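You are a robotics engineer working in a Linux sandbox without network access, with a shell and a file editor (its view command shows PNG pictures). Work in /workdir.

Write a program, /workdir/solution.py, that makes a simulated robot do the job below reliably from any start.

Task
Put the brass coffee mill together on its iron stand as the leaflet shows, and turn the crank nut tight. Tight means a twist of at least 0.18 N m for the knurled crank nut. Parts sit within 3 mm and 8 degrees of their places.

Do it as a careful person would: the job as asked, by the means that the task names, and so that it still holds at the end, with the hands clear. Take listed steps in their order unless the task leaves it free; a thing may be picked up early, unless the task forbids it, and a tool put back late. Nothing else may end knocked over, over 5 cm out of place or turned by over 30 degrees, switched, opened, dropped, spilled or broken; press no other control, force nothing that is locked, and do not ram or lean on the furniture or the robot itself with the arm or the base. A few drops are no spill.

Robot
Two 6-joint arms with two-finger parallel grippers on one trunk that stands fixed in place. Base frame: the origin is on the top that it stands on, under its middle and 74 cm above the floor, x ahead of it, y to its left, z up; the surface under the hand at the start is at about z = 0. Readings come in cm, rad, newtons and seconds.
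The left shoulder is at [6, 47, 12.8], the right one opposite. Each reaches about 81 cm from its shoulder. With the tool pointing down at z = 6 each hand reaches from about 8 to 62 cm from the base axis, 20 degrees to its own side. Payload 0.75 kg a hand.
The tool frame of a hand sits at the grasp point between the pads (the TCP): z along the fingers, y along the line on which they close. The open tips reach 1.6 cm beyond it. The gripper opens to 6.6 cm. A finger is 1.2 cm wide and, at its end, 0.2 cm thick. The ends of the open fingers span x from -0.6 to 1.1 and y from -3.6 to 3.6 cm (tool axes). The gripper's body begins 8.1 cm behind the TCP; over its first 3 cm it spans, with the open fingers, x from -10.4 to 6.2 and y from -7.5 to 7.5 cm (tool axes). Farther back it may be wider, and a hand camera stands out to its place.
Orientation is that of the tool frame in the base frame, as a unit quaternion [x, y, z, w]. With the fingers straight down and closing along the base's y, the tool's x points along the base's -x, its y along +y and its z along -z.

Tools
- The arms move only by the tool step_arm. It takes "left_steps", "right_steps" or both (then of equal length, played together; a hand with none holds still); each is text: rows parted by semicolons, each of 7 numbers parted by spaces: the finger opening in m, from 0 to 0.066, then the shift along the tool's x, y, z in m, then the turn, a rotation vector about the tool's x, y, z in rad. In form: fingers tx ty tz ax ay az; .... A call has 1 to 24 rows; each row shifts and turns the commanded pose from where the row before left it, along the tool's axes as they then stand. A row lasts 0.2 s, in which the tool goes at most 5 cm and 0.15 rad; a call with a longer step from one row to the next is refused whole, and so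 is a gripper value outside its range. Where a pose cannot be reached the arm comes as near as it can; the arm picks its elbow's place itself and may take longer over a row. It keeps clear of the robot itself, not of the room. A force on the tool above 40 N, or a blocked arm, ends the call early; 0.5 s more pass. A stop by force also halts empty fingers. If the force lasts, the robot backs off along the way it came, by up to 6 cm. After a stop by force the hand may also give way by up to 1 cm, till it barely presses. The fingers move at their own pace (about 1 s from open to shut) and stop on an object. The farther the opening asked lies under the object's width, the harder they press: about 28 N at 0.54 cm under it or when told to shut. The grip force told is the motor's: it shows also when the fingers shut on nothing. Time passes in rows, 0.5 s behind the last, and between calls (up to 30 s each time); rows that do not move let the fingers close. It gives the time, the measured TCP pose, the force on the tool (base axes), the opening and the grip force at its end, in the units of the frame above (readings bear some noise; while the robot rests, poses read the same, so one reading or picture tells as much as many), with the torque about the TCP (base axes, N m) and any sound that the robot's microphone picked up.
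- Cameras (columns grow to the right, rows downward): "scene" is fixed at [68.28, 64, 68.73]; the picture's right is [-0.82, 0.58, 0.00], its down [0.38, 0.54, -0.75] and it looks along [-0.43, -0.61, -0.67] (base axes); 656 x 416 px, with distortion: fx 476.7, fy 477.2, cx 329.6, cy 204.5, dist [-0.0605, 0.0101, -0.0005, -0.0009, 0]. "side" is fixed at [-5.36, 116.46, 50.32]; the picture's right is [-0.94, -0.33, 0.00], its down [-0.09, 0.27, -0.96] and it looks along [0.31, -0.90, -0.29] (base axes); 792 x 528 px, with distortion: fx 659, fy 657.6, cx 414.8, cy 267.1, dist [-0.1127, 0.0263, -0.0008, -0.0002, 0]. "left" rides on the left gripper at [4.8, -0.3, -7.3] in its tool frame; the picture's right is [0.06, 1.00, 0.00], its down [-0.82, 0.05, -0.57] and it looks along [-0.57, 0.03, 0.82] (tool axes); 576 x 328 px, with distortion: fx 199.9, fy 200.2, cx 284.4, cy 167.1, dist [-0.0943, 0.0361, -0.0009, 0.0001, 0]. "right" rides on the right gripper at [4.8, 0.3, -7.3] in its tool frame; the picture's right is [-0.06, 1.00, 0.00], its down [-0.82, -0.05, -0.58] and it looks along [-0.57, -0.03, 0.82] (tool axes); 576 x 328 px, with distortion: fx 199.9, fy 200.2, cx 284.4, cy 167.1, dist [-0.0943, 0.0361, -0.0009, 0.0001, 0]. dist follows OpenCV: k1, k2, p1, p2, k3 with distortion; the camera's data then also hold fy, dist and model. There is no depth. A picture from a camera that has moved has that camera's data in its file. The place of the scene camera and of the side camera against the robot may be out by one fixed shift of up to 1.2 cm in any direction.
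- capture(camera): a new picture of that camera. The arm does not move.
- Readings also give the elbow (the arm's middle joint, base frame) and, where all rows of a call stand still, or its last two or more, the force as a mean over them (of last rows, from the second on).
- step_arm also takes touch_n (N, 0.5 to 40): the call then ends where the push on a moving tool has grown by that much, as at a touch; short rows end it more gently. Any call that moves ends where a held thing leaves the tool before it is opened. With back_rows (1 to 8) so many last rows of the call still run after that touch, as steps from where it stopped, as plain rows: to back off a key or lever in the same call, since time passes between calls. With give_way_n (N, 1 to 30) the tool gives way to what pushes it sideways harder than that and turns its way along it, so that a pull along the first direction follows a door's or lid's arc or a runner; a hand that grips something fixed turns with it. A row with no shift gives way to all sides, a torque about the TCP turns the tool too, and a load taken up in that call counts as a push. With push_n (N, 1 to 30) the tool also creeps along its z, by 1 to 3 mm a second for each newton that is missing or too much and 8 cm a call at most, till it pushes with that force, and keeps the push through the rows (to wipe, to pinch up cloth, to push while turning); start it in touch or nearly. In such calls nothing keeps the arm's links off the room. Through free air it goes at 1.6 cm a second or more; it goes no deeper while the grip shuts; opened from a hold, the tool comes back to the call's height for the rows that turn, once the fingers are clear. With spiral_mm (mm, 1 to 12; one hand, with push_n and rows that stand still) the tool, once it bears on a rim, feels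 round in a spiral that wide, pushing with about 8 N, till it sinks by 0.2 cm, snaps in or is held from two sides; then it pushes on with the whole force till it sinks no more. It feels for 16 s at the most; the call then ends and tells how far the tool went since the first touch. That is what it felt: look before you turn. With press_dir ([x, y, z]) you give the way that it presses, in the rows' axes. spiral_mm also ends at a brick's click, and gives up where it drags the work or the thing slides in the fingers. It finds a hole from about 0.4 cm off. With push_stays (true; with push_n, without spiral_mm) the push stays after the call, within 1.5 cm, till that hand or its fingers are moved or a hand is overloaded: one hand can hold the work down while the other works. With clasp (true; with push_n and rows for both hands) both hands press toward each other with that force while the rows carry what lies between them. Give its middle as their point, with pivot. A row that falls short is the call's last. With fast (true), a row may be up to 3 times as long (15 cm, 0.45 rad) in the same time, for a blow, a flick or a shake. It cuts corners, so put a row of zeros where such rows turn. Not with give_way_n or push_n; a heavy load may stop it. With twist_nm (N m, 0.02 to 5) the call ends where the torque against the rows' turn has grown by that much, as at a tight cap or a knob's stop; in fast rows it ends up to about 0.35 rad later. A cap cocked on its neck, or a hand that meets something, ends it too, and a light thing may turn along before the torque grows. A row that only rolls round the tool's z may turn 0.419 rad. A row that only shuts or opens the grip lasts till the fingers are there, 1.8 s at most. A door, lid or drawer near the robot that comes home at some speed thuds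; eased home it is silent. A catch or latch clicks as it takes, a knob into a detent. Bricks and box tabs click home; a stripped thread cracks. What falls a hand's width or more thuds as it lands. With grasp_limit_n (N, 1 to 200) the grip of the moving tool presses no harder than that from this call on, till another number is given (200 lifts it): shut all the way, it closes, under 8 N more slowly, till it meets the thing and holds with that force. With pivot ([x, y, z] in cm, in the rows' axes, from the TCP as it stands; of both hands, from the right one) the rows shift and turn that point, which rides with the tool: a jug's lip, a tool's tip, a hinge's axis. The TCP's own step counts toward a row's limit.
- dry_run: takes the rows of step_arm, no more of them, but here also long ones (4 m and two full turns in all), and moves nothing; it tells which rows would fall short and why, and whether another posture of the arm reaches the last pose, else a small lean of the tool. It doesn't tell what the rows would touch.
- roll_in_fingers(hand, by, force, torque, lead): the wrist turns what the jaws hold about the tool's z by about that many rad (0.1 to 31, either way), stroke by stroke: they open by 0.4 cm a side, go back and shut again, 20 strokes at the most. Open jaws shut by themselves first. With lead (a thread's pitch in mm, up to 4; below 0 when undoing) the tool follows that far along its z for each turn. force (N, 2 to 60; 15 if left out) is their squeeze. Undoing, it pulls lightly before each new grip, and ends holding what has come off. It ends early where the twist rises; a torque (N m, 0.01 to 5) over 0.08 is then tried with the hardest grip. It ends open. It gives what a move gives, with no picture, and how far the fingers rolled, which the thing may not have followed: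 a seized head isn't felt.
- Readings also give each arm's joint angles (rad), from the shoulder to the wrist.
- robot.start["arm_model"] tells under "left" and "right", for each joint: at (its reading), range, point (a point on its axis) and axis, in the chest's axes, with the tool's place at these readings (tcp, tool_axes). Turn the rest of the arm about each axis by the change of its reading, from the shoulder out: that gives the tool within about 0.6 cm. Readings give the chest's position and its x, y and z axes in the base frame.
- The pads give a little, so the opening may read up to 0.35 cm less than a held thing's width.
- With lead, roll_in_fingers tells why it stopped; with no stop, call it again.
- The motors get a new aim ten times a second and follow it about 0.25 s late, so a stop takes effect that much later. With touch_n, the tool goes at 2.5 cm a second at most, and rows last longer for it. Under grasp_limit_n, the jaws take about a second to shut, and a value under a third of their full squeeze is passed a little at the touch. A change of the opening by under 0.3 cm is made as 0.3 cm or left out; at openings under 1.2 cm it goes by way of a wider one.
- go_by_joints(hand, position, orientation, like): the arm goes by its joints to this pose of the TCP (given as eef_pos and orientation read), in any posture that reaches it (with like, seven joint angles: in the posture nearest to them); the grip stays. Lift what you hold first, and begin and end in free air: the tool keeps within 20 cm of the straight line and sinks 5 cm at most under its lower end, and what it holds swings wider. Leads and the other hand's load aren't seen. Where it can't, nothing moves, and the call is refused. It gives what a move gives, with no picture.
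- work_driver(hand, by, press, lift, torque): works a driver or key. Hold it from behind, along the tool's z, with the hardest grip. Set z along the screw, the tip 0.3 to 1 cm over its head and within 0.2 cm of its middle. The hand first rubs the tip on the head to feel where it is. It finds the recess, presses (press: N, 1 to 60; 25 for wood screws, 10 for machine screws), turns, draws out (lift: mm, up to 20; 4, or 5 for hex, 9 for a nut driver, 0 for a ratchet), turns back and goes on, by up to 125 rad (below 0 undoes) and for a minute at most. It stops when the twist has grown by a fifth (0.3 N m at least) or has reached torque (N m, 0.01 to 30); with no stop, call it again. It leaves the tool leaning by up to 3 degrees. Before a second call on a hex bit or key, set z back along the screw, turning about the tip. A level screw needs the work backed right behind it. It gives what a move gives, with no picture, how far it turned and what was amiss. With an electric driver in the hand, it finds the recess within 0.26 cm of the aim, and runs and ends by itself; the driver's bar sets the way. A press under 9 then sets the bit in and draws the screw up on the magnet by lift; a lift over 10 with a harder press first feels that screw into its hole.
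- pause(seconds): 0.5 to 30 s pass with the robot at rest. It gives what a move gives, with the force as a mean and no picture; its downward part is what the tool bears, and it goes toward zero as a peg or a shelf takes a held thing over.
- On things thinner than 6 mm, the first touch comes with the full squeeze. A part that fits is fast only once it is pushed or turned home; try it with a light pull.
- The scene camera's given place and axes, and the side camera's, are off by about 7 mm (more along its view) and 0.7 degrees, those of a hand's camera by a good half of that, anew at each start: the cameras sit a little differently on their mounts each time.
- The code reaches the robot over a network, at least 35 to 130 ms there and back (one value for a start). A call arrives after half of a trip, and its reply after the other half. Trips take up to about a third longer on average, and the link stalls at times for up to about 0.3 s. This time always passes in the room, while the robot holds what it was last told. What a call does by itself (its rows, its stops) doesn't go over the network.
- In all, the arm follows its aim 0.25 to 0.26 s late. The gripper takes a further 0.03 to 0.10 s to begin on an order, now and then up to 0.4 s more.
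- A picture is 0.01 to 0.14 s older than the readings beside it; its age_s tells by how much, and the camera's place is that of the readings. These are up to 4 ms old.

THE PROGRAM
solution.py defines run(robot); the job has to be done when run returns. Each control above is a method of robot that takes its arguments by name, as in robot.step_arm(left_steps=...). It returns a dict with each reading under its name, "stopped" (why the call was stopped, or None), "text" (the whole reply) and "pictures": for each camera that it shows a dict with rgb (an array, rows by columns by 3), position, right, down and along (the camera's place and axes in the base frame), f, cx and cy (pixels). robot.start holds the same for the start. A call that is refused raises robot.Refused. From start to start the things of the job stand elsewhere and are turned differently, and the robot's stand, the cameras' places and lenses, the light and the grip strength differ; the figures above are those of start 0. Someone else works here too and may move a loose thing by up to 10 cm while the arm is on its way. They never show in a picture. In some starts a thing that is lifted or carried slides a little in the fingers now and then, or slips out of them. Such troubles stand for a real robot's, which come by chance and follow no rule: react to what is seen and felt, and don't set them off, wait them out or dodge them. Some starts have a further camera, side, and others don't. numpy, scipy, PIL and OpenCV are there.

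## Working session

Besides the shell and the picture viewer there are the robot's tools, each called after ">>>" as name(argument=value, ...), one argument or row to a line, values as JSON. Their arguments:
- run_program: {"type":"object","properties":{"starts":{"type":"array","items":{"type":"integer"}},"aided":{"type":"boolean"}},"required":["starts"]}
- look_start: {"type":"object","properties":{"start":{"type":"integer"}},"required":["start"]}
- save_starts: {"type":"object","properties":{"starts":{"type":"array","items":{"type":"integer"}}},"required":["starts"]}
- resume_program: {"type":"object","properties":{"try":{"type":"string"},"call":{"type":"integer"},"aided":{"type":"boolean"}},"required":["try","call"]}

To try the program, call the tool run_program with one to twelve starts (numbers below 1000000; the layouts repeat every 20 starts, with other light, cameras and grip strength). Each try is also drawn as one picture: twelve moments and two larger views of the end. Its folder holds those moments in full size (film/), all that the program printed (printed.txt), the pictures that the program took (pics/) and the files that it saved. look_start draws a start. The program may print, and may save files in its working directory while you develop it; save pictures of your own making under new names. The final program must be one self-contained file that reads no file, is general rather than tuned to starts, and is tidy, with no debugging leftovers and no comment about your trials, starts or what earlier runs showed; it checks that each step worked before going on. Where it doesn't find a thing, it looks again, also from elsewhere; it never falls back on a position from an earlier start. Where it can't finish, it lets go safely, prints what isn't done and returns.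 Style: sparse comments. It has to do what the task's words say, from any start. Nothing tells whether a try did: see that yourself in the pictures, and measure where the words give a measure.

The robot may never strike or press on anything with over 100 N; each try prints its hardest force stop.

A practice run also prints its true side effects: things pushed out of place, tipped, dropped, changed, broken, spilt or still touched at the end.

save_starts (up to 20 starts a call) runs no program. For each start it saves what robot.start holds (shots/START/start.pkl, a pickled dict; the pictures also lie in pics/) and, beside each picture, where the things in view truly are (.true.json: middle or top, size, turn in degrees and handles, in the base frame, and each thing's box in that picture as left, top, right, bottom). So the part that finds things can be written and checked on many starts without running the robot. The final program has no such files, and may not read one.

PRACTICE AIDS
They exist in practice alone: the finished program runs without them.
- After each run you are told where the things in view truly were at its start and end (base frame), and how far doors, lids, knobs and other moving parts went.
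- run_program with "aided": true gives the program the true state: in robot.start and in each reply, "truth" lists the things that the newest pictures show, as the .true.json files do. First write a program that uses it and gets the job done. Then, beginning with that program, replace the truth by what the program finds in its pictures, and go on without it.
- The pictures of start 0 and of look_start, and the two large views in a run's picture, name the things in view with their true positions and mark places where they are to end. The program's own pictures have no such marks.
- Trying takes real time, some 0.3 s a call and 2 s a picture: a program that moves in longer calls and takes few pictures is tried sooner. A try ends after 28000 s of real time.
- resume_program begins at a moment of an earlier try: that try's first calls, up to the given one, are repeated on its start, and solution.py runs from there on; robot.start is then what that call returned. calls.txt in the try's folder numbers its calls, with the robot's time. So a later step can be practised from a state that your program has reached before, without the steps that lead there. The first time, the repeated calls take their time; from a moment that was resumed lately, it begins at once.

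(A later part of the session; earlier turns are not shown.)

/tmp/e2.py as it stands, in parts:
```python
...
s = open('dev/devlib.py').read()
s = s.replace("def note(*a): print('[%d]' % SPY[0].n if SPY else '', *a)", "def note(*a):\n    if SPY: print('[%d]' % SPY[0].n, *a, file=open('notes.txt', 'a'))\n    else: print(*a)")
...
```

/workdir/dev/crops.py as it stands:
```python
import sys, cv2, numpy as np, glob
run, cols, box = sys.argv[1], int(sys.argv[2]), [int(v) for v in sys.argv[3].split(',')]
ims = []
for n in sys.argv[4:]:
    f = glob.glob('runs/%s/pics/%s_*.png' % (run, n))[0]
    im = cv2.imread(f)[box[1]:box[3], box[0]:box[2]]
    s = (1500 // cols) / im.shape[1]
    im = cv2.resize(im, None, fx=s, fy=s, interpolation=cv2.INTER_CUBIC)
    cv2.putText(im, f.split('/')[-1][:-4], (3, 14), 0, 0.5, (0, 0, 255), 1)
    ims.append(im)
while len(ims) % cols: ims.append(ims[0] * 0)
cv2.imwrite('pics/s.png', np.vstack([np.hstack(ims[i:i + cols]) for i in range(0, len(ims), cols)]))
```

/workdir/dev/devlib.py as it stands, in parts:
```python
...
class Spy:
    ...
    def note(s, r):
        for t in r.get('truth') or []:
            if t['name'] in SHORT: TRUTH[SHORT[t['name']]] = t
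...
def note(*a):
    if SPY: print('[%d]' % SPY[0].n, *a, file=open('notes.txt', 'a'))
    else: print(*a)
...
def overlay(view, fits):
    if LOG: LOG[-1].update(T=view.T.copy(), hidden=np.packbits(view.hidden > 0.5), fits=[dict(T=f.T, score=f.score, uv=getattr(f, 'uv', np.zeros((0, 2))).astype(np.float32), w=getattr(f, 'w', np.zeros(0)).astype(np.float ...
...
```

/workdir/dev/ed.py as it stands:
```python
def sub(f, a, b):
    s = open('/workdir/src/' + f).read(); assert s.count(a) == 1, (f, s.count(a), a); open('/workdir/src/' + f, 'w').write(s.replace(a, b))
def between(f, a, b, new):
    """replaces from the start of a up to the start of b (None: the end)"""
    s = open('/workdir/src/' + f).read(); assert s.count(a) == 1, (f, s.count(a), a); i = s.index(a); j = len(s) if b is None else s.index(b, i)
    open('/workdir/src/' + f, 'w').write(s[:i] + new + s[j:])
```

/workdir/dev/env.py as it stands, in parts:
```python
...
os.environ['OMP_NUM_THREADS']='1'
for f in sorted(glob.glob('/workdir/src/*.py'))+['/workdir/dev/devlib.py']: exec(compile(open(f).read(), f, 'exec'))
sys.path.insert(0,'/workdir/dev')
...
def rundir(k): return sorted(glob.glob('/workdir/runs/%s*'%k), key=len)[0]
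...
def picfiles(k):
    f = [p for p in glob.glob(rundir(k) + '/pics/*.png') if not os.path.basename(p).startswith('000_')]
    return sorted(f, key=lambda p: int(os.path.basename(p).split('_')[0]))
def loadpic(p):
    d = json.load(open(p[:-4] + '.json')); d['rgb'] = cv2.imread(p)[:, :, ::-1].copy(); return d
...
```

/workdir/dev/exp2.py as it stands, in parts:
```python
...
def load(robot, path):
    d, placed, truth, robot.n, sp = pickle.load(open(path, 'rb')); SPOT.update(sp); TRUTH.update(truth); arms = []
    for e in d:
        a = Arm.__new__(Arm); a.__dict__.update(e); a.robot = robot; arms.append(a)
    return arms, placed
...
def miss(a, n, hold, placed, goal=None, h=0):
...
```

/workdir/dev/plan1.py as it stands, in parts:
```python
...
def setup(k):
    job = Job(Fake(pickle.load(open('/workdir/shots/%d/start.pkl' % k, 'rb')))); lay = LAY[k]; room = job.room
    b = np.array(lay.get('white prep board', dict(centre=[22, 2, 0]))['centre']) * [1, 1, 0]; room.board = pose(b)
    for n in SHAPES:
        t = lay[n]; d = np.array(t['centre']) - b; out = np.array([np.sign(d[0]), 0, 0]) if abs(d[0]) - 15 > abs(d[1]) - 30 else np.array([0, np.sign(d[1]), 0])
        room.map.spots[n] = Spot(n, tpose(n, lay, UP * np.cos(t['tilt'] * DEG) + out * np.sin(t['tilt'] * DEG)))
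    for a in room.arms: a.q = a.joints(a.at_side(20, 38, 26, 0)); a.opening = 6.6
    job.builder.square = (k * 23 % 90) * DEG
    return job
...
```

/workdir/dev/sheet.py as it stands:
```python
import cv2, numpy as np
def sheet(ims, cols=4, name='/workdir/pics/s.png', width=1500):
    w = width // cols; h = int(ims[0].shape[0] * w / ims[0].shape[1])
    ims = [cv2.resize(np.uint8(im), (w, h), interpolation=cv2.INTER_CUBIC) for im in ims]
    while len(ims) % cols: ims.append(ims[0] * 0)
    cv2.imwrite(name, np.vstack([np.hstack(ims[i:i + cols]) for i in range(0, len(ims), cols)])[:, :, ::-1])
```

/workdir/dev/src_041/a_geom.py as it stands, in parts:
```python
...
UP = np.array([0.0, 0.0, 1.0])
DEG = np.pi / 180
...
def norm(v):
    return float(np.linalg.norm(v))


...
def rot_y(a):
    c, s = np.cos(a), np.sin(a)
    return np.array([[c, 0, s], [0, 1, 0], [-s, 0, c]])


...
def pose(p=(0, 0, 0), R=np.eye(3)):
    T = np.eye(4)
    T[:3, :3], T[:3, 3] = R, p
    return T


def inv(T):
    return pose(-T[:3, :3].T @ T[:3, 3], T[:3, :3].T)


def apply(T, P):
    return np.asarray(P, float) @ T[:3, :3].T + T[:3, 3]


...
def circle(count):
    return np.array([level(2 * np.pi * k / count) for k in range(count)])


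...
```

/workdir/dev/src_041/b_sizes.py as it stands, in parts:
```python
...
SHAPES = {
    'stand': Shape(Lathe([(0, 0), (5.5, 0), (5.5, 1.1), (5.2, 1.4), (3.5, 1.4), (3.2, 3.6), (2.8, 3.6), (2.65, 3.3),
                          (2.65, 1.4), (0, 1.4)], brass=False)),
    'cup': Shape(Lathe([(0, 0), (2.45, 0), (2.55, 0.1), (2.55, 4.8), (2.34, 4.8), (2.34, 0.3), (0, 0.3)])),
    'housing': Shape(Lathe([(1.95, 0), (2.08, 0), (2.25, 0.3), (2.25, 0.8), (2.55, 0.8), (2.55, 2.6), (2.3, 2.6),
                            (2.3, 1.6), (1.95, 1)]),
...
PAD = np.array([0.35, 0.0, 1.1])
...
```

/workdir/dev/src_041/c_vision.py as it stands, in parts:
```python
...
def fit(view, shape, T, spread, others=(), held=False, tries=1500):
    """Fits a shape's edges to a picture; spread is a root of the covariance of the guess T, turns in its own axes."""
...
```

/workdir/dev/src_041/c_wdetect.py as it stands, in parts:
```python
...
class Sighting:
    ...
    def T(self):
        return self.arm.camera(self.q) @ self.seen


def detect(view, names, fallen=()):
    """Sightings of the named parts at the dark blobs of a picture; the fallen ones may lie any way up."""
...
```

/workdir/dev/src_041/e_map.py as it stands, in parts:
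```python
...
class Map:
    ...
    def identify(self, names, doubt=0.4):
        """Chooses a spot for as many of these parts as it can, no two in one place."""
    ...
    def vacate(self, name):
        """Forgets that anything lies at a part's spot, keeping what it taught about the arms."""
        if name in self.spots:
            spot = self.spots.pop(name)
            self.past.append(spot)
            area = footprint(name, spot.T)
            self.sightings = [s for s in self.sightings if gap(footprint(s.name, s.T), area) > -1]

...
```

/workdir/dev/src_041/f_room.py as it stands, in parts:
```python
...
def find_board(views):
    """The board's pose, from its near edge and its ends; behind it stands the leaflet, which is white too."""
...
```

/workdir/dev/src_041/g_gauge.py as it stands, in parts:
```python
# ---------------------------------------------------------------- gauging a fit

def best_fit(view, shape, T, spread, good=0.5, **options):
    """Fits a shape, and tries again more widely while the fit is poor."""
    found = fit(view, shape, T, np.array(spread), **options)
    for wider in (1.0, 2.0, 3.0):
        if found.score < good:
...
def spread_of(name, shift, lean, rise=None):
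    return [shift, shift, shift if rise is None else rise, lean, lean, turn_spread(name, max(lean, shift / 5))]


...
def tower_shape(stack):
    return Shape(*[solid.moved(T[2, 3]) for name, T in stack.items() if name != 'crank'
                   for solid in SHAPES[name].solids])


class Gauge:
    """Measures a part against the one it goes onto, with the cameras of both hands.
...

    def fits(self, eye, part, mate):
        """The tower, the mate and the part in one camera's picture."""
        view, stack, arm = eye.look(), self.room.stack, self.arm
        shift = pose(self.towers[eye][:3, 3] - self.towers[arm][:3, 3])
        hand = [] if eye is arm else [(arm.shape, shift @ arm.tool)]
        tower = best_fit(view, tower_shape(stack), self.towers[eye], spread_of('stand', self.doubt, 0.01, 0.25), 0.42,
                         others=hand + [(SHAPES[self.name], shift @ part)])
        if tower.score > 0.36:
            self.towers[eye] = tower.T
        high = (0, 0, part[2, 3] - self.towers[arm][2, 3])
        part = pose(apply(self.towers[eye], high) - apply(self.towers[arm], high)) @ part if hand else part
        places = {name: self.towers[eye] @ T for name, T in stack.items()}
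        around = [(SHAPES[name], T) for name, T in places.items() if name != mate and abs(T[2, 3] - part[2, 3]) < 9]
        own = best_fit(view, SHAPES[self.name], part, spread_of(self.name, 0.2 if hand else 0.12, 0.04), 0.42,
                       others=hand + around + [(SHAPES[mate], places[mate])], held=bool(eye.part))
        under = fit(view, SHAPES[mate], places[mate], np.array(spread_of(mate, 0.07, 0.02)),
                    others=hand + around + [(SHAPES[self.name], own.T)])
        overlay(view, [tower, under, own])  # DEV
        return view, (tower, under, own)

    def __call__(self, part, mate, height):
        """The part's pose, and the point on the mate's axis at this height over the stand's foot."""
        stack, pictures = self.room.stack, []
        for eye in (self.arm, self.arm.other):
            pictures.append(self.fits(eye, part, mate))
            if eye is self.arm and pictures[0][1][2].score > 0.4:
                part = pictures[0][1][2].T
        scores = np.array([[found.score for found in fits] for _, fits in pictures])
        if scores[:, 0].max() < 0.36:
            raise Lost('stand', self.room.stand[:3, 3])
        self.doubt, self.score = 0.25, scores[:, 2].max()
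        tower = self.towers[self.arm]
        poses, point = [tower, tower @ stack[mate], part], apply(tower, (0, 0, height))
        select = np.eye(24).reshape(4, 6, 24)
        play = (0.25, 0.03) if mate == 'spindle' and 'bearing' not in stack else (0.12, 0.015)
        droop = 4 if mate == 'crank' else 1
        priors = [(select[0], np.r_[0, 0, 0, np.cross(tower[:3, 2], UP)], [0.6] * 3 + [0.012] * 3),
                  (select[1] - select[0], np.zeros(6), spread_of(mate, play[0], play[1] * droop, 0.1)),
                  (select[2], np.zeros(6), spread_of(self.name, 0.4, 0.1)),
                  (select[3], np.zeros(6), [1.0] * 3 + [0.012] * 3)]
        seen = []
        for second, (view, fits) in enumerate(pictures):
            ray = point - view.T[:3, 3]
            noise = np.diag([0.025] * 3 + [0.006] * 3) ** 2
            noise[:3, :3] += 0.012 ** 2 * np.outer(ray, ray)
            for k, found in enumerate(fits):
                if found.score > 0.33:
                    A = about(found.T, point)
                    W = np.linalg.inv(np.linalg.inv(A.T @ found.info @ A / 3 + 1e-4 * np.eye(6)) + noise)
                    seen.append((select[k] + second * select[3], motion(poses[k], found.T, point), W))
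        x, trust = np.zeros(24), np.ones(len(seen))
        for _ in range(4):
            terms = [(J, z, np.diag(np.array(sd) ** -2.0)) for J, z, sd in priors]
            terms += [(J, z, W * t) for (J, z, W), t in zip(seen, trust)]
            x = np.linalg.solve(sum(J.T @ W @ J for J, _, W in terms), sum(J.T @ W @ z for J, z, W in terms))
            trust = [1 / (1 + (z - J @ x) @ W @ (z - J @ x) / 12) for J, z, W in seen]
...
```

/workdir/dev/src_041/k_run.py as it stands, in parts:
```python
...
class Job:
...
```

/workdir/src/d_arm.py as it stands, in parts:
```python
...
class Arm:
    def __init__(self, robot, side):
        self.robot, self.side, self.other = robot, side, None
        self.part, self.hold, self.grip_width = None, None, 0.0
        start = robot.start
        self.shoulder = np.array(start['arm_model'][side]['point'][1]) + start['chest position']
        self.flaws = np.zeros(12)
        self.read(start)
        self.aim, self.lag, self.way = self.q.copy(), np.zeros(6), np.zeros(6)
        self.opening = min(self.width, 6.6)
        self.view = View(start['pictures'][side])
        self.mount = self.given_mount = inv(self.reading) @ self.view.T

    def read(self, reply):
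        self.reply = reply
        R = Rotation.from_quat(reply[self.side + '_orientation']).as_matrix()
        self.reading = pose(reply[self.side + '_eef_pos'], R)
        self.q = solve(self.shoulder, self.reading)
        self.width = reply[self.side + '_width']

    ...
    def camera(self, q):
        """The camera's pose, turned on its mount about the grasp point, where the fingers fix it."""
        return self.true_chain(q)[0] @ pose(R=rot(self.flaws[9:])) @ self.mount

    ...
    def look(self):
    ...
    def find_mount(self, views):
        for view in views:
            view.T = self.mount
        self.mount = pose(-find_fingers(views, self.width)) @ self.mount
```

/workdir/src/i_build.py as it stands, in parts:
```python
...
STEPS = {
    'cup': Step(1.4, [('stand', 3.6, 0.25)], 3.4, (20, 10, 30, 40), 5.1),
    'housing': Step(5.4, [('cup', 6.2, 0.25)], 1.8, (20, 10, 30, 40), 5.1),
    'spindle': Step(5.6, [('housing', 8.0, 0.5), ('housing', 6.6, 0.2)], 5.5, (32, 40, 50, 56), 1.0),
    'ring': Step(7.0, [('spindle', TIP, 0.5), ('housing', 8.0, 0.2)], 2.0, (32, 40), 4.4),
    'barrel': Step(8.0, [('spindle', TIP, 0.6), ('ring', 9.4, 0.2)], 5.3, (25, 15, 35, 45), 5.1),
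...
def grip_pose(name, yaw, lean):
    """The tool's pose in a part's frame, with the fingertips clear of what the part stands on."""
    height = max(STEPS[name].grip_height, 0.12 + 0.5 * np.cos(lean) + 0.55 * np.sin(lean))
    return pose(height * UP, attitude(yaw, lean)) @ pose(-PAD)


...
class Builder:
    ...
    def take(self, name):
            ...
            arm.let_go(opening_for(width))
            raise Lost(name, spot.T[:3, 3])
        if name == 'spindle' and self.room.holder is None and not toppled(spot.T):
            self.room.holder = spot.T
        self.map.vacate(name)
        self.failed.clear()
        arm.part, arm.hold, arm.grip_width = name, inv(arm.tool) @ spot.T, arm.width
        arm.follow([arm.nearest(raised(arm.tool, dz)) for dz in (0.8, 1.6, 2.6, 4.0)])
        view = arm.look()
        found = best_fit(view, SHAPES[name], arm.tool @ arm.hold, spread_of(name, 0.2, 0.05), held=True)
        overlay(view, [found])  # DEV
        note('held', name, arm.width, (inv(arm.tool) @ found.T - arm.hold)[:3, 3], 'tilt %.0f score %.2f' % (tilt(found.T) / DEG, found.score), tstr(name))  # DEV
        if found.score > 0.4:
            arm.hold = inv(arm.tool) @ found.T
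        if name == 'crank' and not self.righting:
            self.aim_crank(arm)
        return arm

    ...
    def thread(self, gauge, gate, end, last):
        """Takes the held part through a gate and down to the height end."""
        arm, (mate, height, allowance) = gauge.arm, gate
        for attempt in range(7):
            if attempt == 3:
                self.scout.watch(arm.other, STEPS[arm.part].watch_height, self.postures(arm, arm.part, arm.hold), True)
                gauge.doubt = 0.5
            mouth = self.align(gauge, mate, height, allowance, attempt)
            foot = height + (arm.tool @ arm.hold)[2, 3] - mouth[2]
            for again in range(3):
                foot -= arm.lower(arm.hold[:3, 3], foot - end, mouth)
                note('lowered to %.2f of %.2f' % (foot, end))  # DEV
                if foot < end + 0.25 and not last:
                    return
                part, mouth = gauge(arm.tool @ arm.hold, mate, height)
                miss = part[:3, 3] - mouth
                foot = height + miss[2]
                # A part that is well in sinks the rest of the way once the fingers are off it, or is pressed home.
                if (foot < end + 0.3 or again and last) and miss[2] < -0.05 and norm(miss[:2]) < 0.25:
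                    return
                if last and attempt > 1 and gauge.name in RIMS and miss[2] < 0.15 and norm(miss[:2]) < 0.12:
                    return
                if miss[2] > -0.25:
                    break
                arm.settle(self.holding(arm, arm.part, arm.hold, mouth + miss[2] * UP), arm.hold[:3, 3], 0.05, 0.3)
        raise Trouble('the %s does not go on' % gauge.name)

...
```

```bash
cd /workdir && cat > dev/rb.py <<'EOF'
import sys; sys.path.insert(0, '/workdir/dev')
from env import *
class Replay:
    Refused = ValueError
    def __init__(s, start): s.start, s.next = start, {}
    def capture(s, camera): return {'pictures': {camera: loadpic(s.next[camera])}}
def rebuild(run, n):
    start = pickle.load(open('/workdir/shots/%d/start.pkl' % n, 'rb')); robot = Replay(start); job = Job(robot); files = picfiles(run)
    views = []
    for arm, fs in zip(job.room.arms, (files[:5], files[5:10])):
        arm.width = 6.6
        for f in fs: robot.next[arm.side] = f; views.append(arm.look())
        arm.find_mount(views[-5:])
    m = job.room.map
    for v in views: m.sightings += detect(v, list(SHAPES))
    for d in (2.5, 1.0): m.identify(['stand'], d)
    for d in (1.0, 0.6, 0.4, 0.4): m.identify(list(SHAPES), d)
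    for v in views: v.T = v.arm.camera(v.q)
    job.room.board = find_board(views)
    for name in ('cup', 'housing'):
        m.vacate(name); job.room.stack[name] = pose(STEPS[name].seat * UP)
    return job, robot
def pic(run, k): return glob.glob(rundir(run) + '/pics/%03d_*.png' % k)[0]
def put(job, robot, f):
    arm = job.room.arms['right' in os.path.basename(f)]; robot.next[arm.side] = f; return arm, arm.look()
EOF
cat > dev/rb1.py <<'EOF'
from rb import *
run = '041_start135'
job, robot = rebuild(run, 135); room = job.room
print({n: (s.T[:3, 3], round(s.support, 2)) for n, s in room.map.spots.items()})
arm, eye = room.arms[1], room.arms[0]
arm.width = 0.9; arm.part = 'spindle'; room.holder = room.map.spots['spindle'].T; room.map.vacate('spindle')
arm.hold = inv(grip_pose('spindle', 0, 32 * DEG))
_, view = put(job, robot, pic(run, 144))
f = best_fit(view, SHAPES['spindle'], arm.tool @ arm.hold, spread_of('spindle', 0.2, 0.05), held=True); print(f.score, (inv(arm.tool) @ f.T - arm.hold)[:3, 3]); arm.hold = inv(arm.tool) @ f.T
g = Gauge(room, arm, 'spindle')
for a, b in ((146, 147), (149, 150), (156, 157), (159, 160), (162, 163), (196, 197), (199, 200)):
    put(job, robot, pic(run, a)); put(job, robot, pic(run, b))
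    t0 = time.time(); part, target = g(arm.tool @ arm.hold, 'housing', 6.6)
    print('   lean in fingers %.0f' % (np.arccos(-arm.hold[2, 2]) / DEG), 'pad at', apply(inv(arm.hold), PAD), '%.1fs' % (time.time() - t0))
EOF
cd dev && python3 rb1.py
```

```text
{'stand': (array([34.62, -5.17,  1.19]), np.float64(0.98)), 'spindle': (array([ 44.22, -10.77,   1.6 ]), np.float64(0.98)), 'ring': (array([20.47, -3.2 ,  0.63]), np.float64(1.0)), 'barrel': (array([36.95, 22.12,  1.2 ]), np.float64(1.02)), 'bearing': (array([46.02, 26.7 ,  1.2 ]), np.float64(1.13)), 'cover': (array([ 33.65, -21.24,   1.2 ]), np.float64(1.09)), 'crank': (array([ 50.61, -22.33,   1.25]), np.float64(0.68)), 'nut': (array([35.46, 12.26,  1.2 ]), np.float64(1.0))}
0.3543025401662077 [-0.08  0.03  0.  ]
gauge spindle housing [-2.28 -2.74  1.97] t1.8  [[67, 61, 41], [72, 68, 57]] trust [0.9 0.9 0.1 1.  1.  0.1]
   lean in fingers 35 pad at [-0.51 -0.41  6.69] 0.5s
gauge spindle housing [-0.12 -0.57  1.71] t2.8  [[60, 46, 37], [68, 65, 34]] trust [0.9 1.  0.1 1.  0.9 0.2]
   lean in fingers 30 pad at [ 0.25 -0.12  6.53] 0.5s
gauge spindle housing [ 0.6   0.41 -0.04] t1.4  [[48, 44, 39], [54, 20, 32]] 
   lean in fingers 28 pad at [ 0.42 -0.03  6.55] 0.5s
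gauge spindle housing [-0.84 -0.58  0.71] t0.7  [[67, 62, 42], [74, 67, 29]] 
   lean in fingers 27 pad at [ 0.31 -0.03  6.48] 0.3s
gauge spindle housing [ 0.19 -0.01  0.87] t0.2  [[64, 53, 38], [74, 67, 23]] 
   lean in fingers 27 pad at [ 0.27 -0.01  6.37] 0.5s
gauge spindle housing [-0.19 -0.26 -1.51] t5.1  [[65, 64, 42], [73, 73, 28]] 
   lean in fingers 29 pad at [-0.1  -0.01  6.57] 0.3s
gauge spindle housing [-0.05 -0.01 -1.72] t0.6  [[68, 64, 44], [72, 69, 28]] 
   lean in fingers 28 pad at [0.05 0.01 6.54] 0.3s
```

```bash
cd /workdir && python3 - <<'EOF'
import glob, re, os, numpy as np, collections
np.set_printoptions(precision=0, suppress=True)
S = collections.defaultdict(list); H = collections.defaultdict(list); low = collections.Counter()
for d in glob.glob('runs/040_*') + glob.glob('runs/038_*') + glob.glob('runs/034_*'):
    txt = open(d + ('/notes.txt' if os.path.exists(d + '/notes.txt') else '/printed.txt')).read()
    for m in re.finditer(r'gauge (\w+) .*(\[\[\d+, \d+, \d+\], \[\d+, \d+, \d+\]\])(.*)', txt):
        s = np.array(eval(m.group(2))); S[m.group(1)].append(s[:, 2])
        if 'trust' in m.group(3):
            t = [float(x) for x in re.findall(r'[\d.]+', m.group(3))]
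            if len(t) == 6 and min(t[2], t[5]) < 0.35: low[m.group(1)] += 1
    for m in re.finditer(r'held (\w+) .*score ([\d.]+)', txt): H[m.group(1)].append(100 * float(m.group(2)))
for n in S:
    a = np.array(S[n]); print(n.ljust(8), len(a), 'holder', np.percentile(a[:, 0], (0, 2, 10, 50)), 'watcher', np.percentile(a[:, 1], (0, 2, 10, 50)), 'low trust', low[n], 'held', np.percentile(H[n], (0, 10, 50)))
EOF
python3 dev/crops.py 041_start135 3 160,0,420,300 129 133 144; sed -n 108,126p runs/041_start135/calls.txt | tr '\n' ';'
```

```text
cup      164 holder [56. 59. 62. 69.] watcher [54. 60. 65. 72.] low trust 0 held [58. 60. 70.]
housing  153 holder [49. 50. 60. 67.] watcher [44. 50. 54. 64.] low trust 0 held [57. 62. 71.]
spindle  169 holder [44. 49. 54. 62.] watcher [32. 36. 47. 61.] low trust 4 held [66. 68. 70.]
ring     192 holder [56. 59. 65. 73.] watcher [ 0. 39. 50. 66.] low trust 3 held [67. 70. 75.]
barrel   196 holder [59. 63. 64. 70.] watcher [ 0. 45. 54. 70.] low trust 0 held [58. 65. 72.]
bearing  213 holder [42. 46. 50. 58.] watcher [41. 49. 54. 63.] low trust 0 held [55. 57. 62.]
cover    219 holder [54. 56. 62. 69.] watcher [41. 48. 53. 67.] low trust 0 held [60. 63. 70.]
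crank    205 holder [43. 55. 61. 70.] watcher [48. 52. 59. 69.] low trust 0 held [65. 67. 72.]
nut      190 holder [19. 45. 53. 62.] watcher [18. 37. 44. 54.] low trust 1 held [10. 60. 66.]
108 130.1 s capture;109 130.2 s capture;110 132.7 s step_arm;111 135.1 s step_arm;112 135.2 s capture;113 136.4 s step_arm;114 137.2 s step_arm;115 137.2 s capture;116 138.3 s step_arm;117 139.1 s step_arm;118 139.8 s step_arm;119 140.6 s step_arm;120 141.4 s step_arm;121 142.4 s step_arm;122 143.4 s step_arm;123 144.5 s step_arm;124 145.9 s step_arm;125 146.0 s capture;126 148.9 s step_arm;
```

View /workdir/pics/s.png

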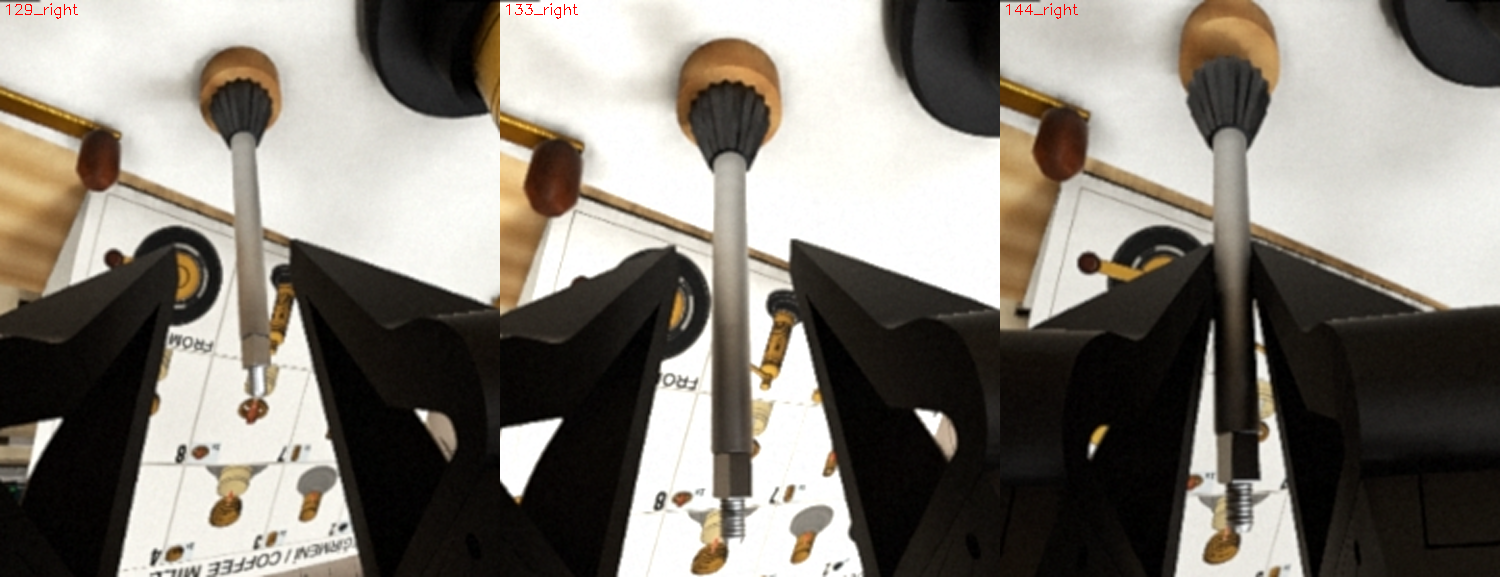

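```bash
cd /workdir && python3 - <<'EOF'
import sys; sys.path.insert(0, 'dev')
from ed import *
between('g_gauge.py', '    def fits(self, eye, part, mate):', "        if scores[:, 0].max() < 0.36:", '''    def seen_by(self, eye, T):
        """A pose that the working hand's camera gives, shifted to where this hand's camera has it."""
        high = (0, 0, T[2, 3] - self.towers[self.arm][2, 3])
        return pose(apply(self.towers[eye], high) - apply(self.towers[self.arm], high)) @ T

    def fits(self, view, part, mate):
        """The tower, the mate and the part in one camera's picture."""
        eye, stack, arm = view.arm, self.room.stack, self.arm
        shift = pose(self.towers[eye][:3, 3] - self.towers[arm][:3, 3])
        hand = [] if eye is arm else [(arm.shape, shift @ arm.tool)]
        tower = best_fit(view, tower_shape(stack), self.towers[eye], spread_of('stand', self.doubt, 0.01, 0.25), 0.42,
                         others=hand + [(SHAPES[self.name], shift @ part)])
        if tower.score > 0.36:
            self.towers[eye] = tower.T
        part = self.seen_by(eye, part)
        places = {name: self.towers[eye] @ T for name, T in stack.items()}
        around = [(SHAPES[name], T) for name, T in places.items() if name != mate and abs(T[2, 3] - part[2, 3]) < 9]
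        own = best_fit(view, SHAPES[self.name], part, spread_of(self.name, 0.2 if hand else 0.12, 0.04), 0.42,
                       others=hand + around + [(SHAPES[mate], places[mate])], held=bool(eye.part))
        under = fit(view, SHAPES[mate], places[mate], np.array(spread_of(mate, 0.07, 0.02)),
                    others=hand + around + [(SHAPES[self.name], own.T)])
        overlay(view, [tower, under, own])  # DEV
        return tower, under, own

    def measure(self, views, part, mate):
        """The fits in both pictures, their scores, and the part's pose in the first."""
        first = self.fits(views[0], part, mate)
        part = first[2].T if first[2].score > 0.4 else part
        fits = [first, self.fits(views[1], part, mate)]
        return fits, np.array([[found.score for found in row] for row in fits]), part

    def slipped(self, views, part):
        """The pose of a held part that has slid along its axis or swung about the pads."""
        pads, spread = self.arm.tool @ pose(PAD), np.array(spread_of(self.name, 0.2, 0.04))
        guesses = [pads @ pose(R=rot_y(swing * DEG)) @ inv(pads) @ part @ pose(slide * UP)
                   for slide, swing in itertools.product(np.linspace(-2.4, 1.2, 7), range(-42, 43, 6))]
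        return max(guesses, key=lambda T: sum(
            fit(view, SHAPES[self.name], self.seen_by(view.arm, T), spread, held=bool(view.arm.part), tries=300).score
            for view in views))

    def __call__(self, part, mate, height):
        """The part's pose, and the point on the mate's axis at this height over the stand's foot."""
        stack, views = self.room.stack, [self.arm.look(), self.arm.other.look()]
        pictures, scores, part = self.measure(views, part, mate)
        if self.arm.part == 'spindle' and scores[:, 2].min() < 0.5:
            again = self.measure(views, self.slipped(views, part), mate)
            note('slipped?', scores[:, 2], again[1][:, 2])  # DEV
            if again[1][:, 2].sum() > scores[:, 2].sum() + 0.05:
                pictures, scores, part = again
''')
sub('g_gauge.py', "for second, (view, fits) in enumerate(pictures):", "for second, (view, fits) in enumerate(zip(views, pictures)):")
EOF
cd dev && python3 rb1.py; ls ../runs/039_start113/pics/*.png | xargs -n1 basename | awk -F_ '$1>=110 && $1<=330' | sed 's/.png//; s/_right/r/; s/_left/l/' | tr '\n' ' '
```

```text
{'stand': (array([34.62, -5.17,  1.19]), np.float64(0.98)), 'spindle': (array([ 44.22, -10.77,   1.6 ]), np.float64(0.98)), 'ring': (array([20.47, -3.2 ,  0.63]), np.float64(1.0)), 'barrel': (array([36.95, 22.12,  1.2 ]), np.float64(1.02)), 'bearing': (array([46.02, 26.7 ,  1.2 ]), np.float64(1.13)), 'cover': (array([ 33.65, -21.24,   1.2 ]), np.float64(1.09)), 'crank': (array([ 50.61, -22.33,   1.25]), np.float64(0.68)), 'nut': (array([35.46, 12.26,  1.2 ]), np.float64(1.0))}
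0.3543025401662077 [-0.08  0.03  0.  ]
slipped? [0.42 0.57] [0.65 0.74]
gauge spindle housing [-2.18 -3.17  0.92] t1.4  [[70, 63, 65], [72, 69, 73]] 
   lean in fingers 31 pad at [-0.03 -0.01  7.99] 4.7s
slipped? [0.43 0.39] [0.67 0.64]
gauge spindle housing [-1.77 -2.62  0.91] t20.6  [[72, 65, 67], [71, 69, 64]] 
   lean in fingers 51 pad at [ 0.   -0.02  7.88] 4.3s
slipped? [0.36 0.38] [0.69 0.65]
gauge spindle housing [-2.8  -3.78  1.37] t43.5  [[55, 54, 68], [52, 19, 65]] trust [0.8 0.9 0.3 0.7 0.8]
   lean in fingers 71 pad at [ 0.52 -0.05  7.75] 4.4s
gauge spindle housing [-3.99 -4.54  1.5 ] t42.2  [[72, 68, 70], [75, 70, 68]] 
   lean in fingers 69 pad at [ 0.12 -0.01  7.8 ] 0.2s
gauge spindle housing [-3.11 -4.01  1.7 ] t43.2  [[73, 67, 68], [74, 70, 69]] 
   lean in fingers 69 pad at [ 0.11 -0.01  7.78] 0.2s
gauge spindle housing [-3.55 -4.19 -0.34] t45.3  [[71, 67, 70], [73, 73, 69]] 
   lean in fingers 69 pad at [ 0.1  -0.02  7.8 ] 0.2s
gauge spindle housing [-3.47 -4.03 -0.95] t41.0  [[72, 69, 70], [73, 70, 70]] 
   lean in fingers 69 pad at [ 0.11 -0.02  7.81] 0.2s
110r 132l 133r 136l 137r 141r 143r 150r 152r 153l 155r 156l 159r 160l 162r 164l 192r 193l 206r 207l 208r 209l 212r 213l 228r 229l 230r 231l 234r 235l 245r 246l 247r 248l 251r 252l 278r 279l 280r 281l 285r 286l 289r 290l 323r 324l 325r 326l 328r 329l 
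```

```bash
cd /workdir && python3 - <<'EOF'
import sys; sys.path.insert(0, 'dev')
from ed import *
sub('g_gauge.py', "np.linspace(-2.4, 1.2, 7)", "np.linspace(-3.6, 1.2, 9)")
sub('g_gauge.py', "        if self.arm.part == 'spindle' and scores[:, 2].min() < 0.5:\n", "        if self.arm.part in TALL and scores[:, 2].min() < 0.5:\n")
sub('g_gauge.py', "            if again[1][:, 2].sum() > scores[:, 2].sum() + 0.05:\n", "            gain = again[1][:, 2] - scores[:, 2]\n            if gain.sum() > 0.05 and gain[0] > -0.03:\n")
sub('g_gauge.py', "# ---------------------------------------------------------------- gauging a fit\n\n", "# ---------------------------------------------------------------- gauging a fit\n\nTALL = ('cup', 'spindle', 'barrel')  # these can slide a long way in the fingers without falling out\n\n\n")
sub('i_build.py', '''        view = arm.look()
        found = best_fit(view, SHAPES[name], arm.tool @ arm.hold, spread_of(name, 0.2, 0.05), held=True)
''', '''        view, spread = arm.look(), spread_of(name, 0.2, 0.05)
        found = best_fit(view, SHAPES[name], arm.tool @ arm.hold, spread, held=True)
        if name in TALL and found.score < 0.55:
            slipped = Gauge(self.room, arm, name).slipped([view], arm.tool @ arm.hold)
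            found = max(found, best_fit(view, SHAPES[name], slipped, spread, held=True), key=lambda found: found.score)
''')
EOF
cat > dev/rb2.py <<'EOF'
from rb import *
run = '041_start135'
job, robot = rebuild(run, 135); room = job.room
arm, eye = room.arms[1], room.arms[0]
arm.width = 0.9; arm.part = 'spindle'
for k in (144, 149, 156):
    arm.hold = inv(grip_pose('spindle', 0, 32 * DEG))
    _, view = put(job, robot, pic(run, k))
    f = best_fit(view, SHAPES['spindle'], Gauge(room, arm, 'spindle').slipped([view], arm.tool @ arm.hold), spread_of('spindle', 0.2, 0.05), held=True)
    hold = inv(arm.tool) @ f.T; print(k, f.score, np.arccos(-hold[2, 2]) / DEG, apply(inv(hold), PAD))
run = '039_start113'
job, robot = rebuild(run, 113); room = job.room
arm, eye = room.arms[1], room.arms[0]
arm.width = 0.9; arm.part = 'spindle'; room.map.vacate('spindle')
arm.hold = inv(grip_pose('spindle', 0, 32 * DEG))
_, view = put(job, robot, pic(run, 150))
f = best_fit(view, SHAPES['spindle'], arm.tool @ arm.hold, spread_of('spindle', 0.2, 0.05), held=True); print(f.score, (inv(arm.tool) @ f.T - arm.hold)[:3, 3]); arm.hold = inv(arm.tool) @ f.T
g = Gauge(room, arm, 'spindle')
for a, b in ((152, 153), (155, 156), (159, 160), (162, 164), (192, 193), (206, 207), (208, 209), (212, 213), (228, 229), (230, 231), (234, 235), (245, 246), (247, 248), (251, 252)):
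    put(job, robot, pic(run, a)); put(job, robot, pic(run, b))
    t0 = time.time(); part, target = g(arm.tool @ arm.hold, 'housing', 6.6)
    print('   lean in fingers %.0f' % (np.arccos(-arm.hold[2, 2]) / DEG), 'pad at', apply(inv(arm.hold), PAD), '%.1fs' % (time.time() - t0))
EOF
cd dev && python3 rb2.py
```

```text
144 0.6852990525066694 30.338123221535497 [-0.04 -0.01  7.82]
149 0.6757132858967949 47.1608780101832 [-0.02 -0.01  8.1 ]
156 0.7032391381796863 69.75744254948621 [-0.08 -0.    7.84]
0.7092075179806324 [ 0.03  0.06 -0.13]
gauge spindle housing [-2.19 -3.41  3.01] t0.6  [[75, 72, 64], [68, 64, 59]] 
   lean in fingers 32 pad at [ 0.14 -0.01  5.37] 0.2s
gauge spindle housing [ 0.04 -0.16  1.71] t0.3  [[73, 65, 67], [68, 61, 55]] 
   lean in fingers 32 pad at [ 0.19 -0.01  5.29] 0.2s
slipped? [0.67 0.38] [0.66 0.36]
gauge spindle housing [0.21 0.22 0.18] t2.6  [[76, 68, 66], [67, 63, 37]] trust [1.  1.  0.7 1.  1.  0.3]
   lean in fingers 29 pad at [ 0.07 -0.03  5.56] 5.0s
slipped? [0.69 0.35] [0.67 0.52]
gauge spindle housing [-0.11 -0.49  1.12] t2.9  [[75, 68, 66], [67, 61, 51]] 
   lean in fingers 32 pad at [0.19 0.01 5.26] 4.9s
slipped? [0.66 0.39] [0.66 0.34]
gauge spindle housing [ 0.17 -0.14  0.14] t3.7  [[71, 66, 65], [67, 62, 39]] 
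   lean in fingers 32 pad at [ 0.25 -0.01  5.28] 4.9s
slipped? [0.66 0.34] [0.62 0.33]
gauge spindle housing [ 0.06 -0.32 -0.06] t3.6  [[73, 69, 66], [66, 64, 33]] 
   lean in fingers 33 pad at [ 0.18 -0.01  5.44] 6.0s
slipped? [0.66 0.35] [0.61 0.33]
gauge spindle housing [ 0.08 -0.33 -0.08] t3.7  [[73, 68, 66], [65, 63, 34]] 
   lean in fingers 33 pad at [ 0.18 -0.02  5.45] 6.7s
slipped? [0.68 0.39] [0.67 0.38]
gauge spindle housing [0.03 0.03 0.35] t1.7  [[75, 67, 67], [65, 63, 39]] trust [1.  1.  0.9 1.  1.  0.2]
   lean in fingers 35 pad at [-0.   -0.01  5.53] 6.9s
slipped? [0.62 0.37] [0.6  0.45]
gauge spindle housing [-0.07 -0.12  0.12] t4.8  [[73, 67, 59], [66, 62, 44]] 
   lean in fingers 38 pad at [ 0.24 -0.    5.21] 6.9s
slipped? [0.61 0.42] [0.63 0.39]
gauge spindle housing [-0.07 -0.08  0.  ] t6.1  [[75, 67, 61], [67, 64, 41]] 
   lean in fingers 39 pad at [ 0.08 -0.02  5.31] 5.1s
slipped? [0.63 0.39] [0.63 0.51]
gauge spindle housing [-0.24 -0.44  1.  ] t5.0  [[74, 69, 62], [65, 60, 51]] 
   lean in fingers 40 pad at [ 0.17 -0.    5.17] 4.9s
slipped? [0.59 0.36] [0.58 0.4 ]
gauge spindle housing [-0.09 -0.48  0.09] t6.3  [[77, 73, 59], [68, 64, 35]] trust [1.  1.  0.8 1.  1.  0.4]
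   lean in fingers 41 pad at [ 0.03 -0.02  5.28] 4.8s
slipped? [0.58 0.47] [0.57 0.44]
gauge spindle housing [-0.17 -0.61  0.26] t6.7  [[76, 72, 58], [67, 61, 47]] 
   lean in fingers 41 pad at [0.11 0.   5.18] 5.0s
gauge spindle housing [-0.18 -0.52  0.86] t6.9  [[76, 70, 63], [67, 58, 54]] 
   lean in fingers 42 pad at [0.18 0.   5.19] 0.2s
```

```bash
cd /workdir && cat > dev/rb3.py <<'EOF'
from rb import *
run = '039_start113'
job, robot = rebuild(run, 113); room = job.room
arm, eye = room.arms[1], room.arms[0]
arm.width = 0.9; arm.part = 'spindle'; room.map.vacate('spindle')
arm.hold = inv(grip_pose('spindle', 0, 32 * DEG))
_, view = put(job, robot, pic(run, 150))
f = best_fit(view, SHAPES['spindle'], arm.tool @ arm.hold, spread_of('spindle', 0.2, 0.05), held=True); arm.hold = inv(arm.tool) @ f.T
g = Gauge(room, arm, 'spindle'); ims = []
for a, b in ((152, 153), (155, 156), (159, 160), (162, 164), (192, 193), (206, 207)):
    put(job, robot, pic(run, a)); _, v = put(job, robot, pic(run, b))
    LOG[:] = [{}]
    part, target = g(arm.tool @ arm.hold, 'housing', 6.6)
    x0, y0, s = 230, 70, 4
    im = cv2.resize(v.img[y0:y0 + 220, x0:x0 + 130, ::-1].astype(np.uint8), None, fx=s, fy=s, interpolation=cv2.INTER_CUBIC)
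    im = (255 * (im / 255) ** 0.7).astype(np.uint8)
    fo = LOG[-1]['fits'][2]
    for (u, w) in zip(fo['uv'], fo['w']): cv2.circle(im, (int((u[0] - x0 + .5) * s), int((u[1] - y0 + .5) * s)), 2, (0, 255, 0) if w > 0.4 else (0, 0, 255), -1)
    ims.append(im)
cv2.imwrite('/workdir/pics/s.png', np.vstack([np.hstack(ims[:3]), np.hstack(ims[3:])]))
EOF
cd dev && python3 rb3.py
```

```text
gauge spindle housing [-2.19 -3.41  3.02] t0.6  [[75, 72, 64], [68, 63, 59]] 
gauge spindle housing [ 0.05 -0.15  1.71] t0.2  [[73, 65, 66], [68, 61, 54]] 
slipped? [0.67 0.37] [0.66 0.35]
gauge spindle housing [0.19 0.19 0.27] t3.0  [[75, 68, 67], [66, 63, 36]] 
slipped? [0.69 0.35] [0.67 0.52]
gauge spindle housing [-0.11 -0.49  1.12] t2.9  [[75, 68, 66], [67, 61, 52]] 
slipped? [0.66 0.41] [0.48 0.41]
gauge spindle housing [ 0.17 -0.14  0.14] t3.7  [[71, 66, 65], [67, 62, 40]] 
slipped? [0.67 0.34] [0.65 0.33]
gauge spindle housing [ 0.06 -0.31 -0.08] t3.6  [[73, 69, 66], [66, 64, 34]] 
```

View /workdir/pics/s.png

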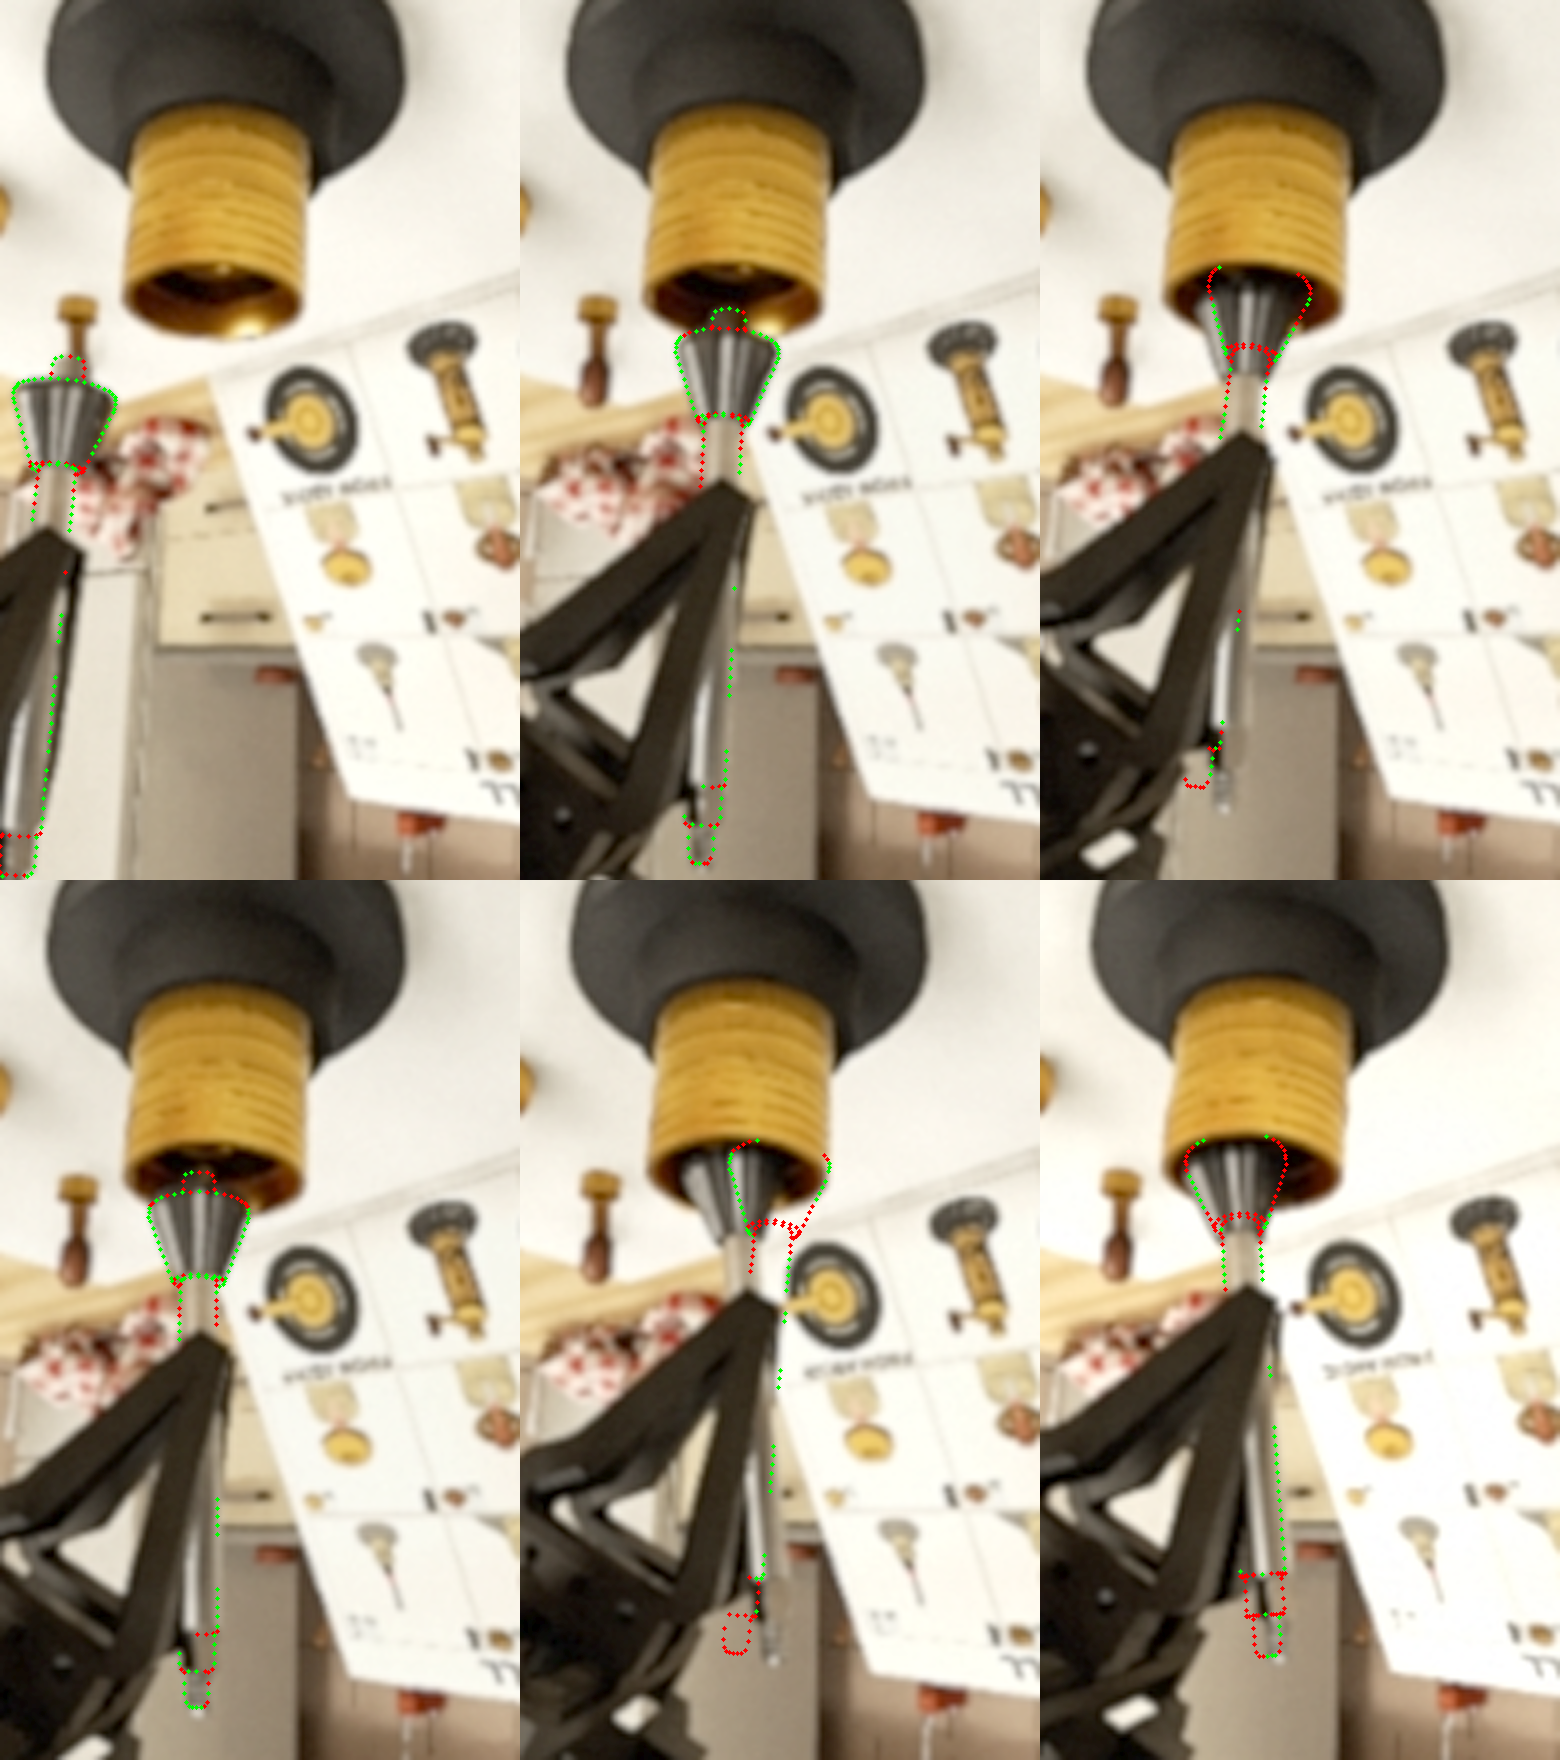

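```bash
cd /workdir && python3 - <<'EOF'
import sys; sys.path.insert(0, 'dev')
from ed import *
sub('g_gauge.py', '''            for k, found in enumerate(fits):
                if found.score > 0.33:
''', '''            for k, found in enumerate(fits):
                if found.score > (0.44 if (self.name, k) == ('spindle', 2) and self.score > 0.5 else 0.33):
''')
sub('i_build.py', '''                # A part that is well in sinks the rest of the way once the fingers are off it, or is pressed home.
                if (foot < end + 0.3 or again and last) and miss[2] < -0.05 and norm(miss[:2]) < 0.25:
''', '''                inside = miss[2] < (-0.4 if gauge.name == 'spindle' else -0.05) and norm(miss[:2]) < 0.25
                # A part that is well in sinks the rest of the way once the fingers are off it, or is pressed home.
                if (foot < end + 0.3 or again and last) and inside:
''')
EOF
cd dev && python3 rb2.py | grep -v "lean in\|slipped"
```

```text
144 0.6852990525066694 30.338123221535497 [-0.04 -0.01  7.82]
149 0.6757132858967949 47.1608780101832 [-0.02 -0.01  8.1 ]
156 0.7032391381796863 69.75744254948621 [-0.08 -0.    7.84]
0.7092075179806324 [ 0.03  0.06 -0.13]
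gauge spindle housing [-2.19 -3.41  3.01] t0.6  [[75, 72, 64], [68, 64, 59]] 
gauge spindle housing [ 0.04 -0.16  1.71] t0.3  [[73, 65, 67], [68, 61, 55]] 
gauge spindle housing [0.2  0.17 0.24] t1.1  [[76, 68, 66], [67, 63, 37]] 
gauge spindle housing [-0.14 -0.52  1.13] t3.2  [[73, 69, 66], [67, 61, 51]] 
gauge spindle housing [ 0.35  0.09 -0.22] t4.0  [[72, 66, 65], [67, 62, 42]] 
gauge spindle housing [ 0.15 -0.22 -0.21] t4.4  [[73, 68, 66], [66, 64, 34]] 
gauge spindle housing [ 0.15 -0.25 -0.21] t4.6  [[73, 68, 66], [65, 63, 34]] 
gauge spindle housing [0.07 0.06 0.36] t1.2  [[74, 67, 67], [65, 63, 39]] 
gauge spindle housing [ 0.21  0.26 -0.29] t3.4  [[74, 65, 61], [65, 64, 38]] 
gauge spindle housing [ 0.19  0.23 -0.28] t3.7  [[73, 66, 63], [67, 64, 38]] 
gauge spindle housing [-0.3  -0.52  0.96] t6.1  [[77, 70, 63], [66, 60, 51]] 
gauge spindle housing [-0.08 -0.48  0.03] t8.7  [[77, 73, 59], [68, 65, 41]] 
gauge spindle housing [-0.05 -0.45  0.01] t8.4  [[76, 73, 58], [67, 63, 39]] 
gauge spindle housing [-0.18 -0.52  0.86] t6.8  [[76, 70, 64], [67, 58, 54]] 
```

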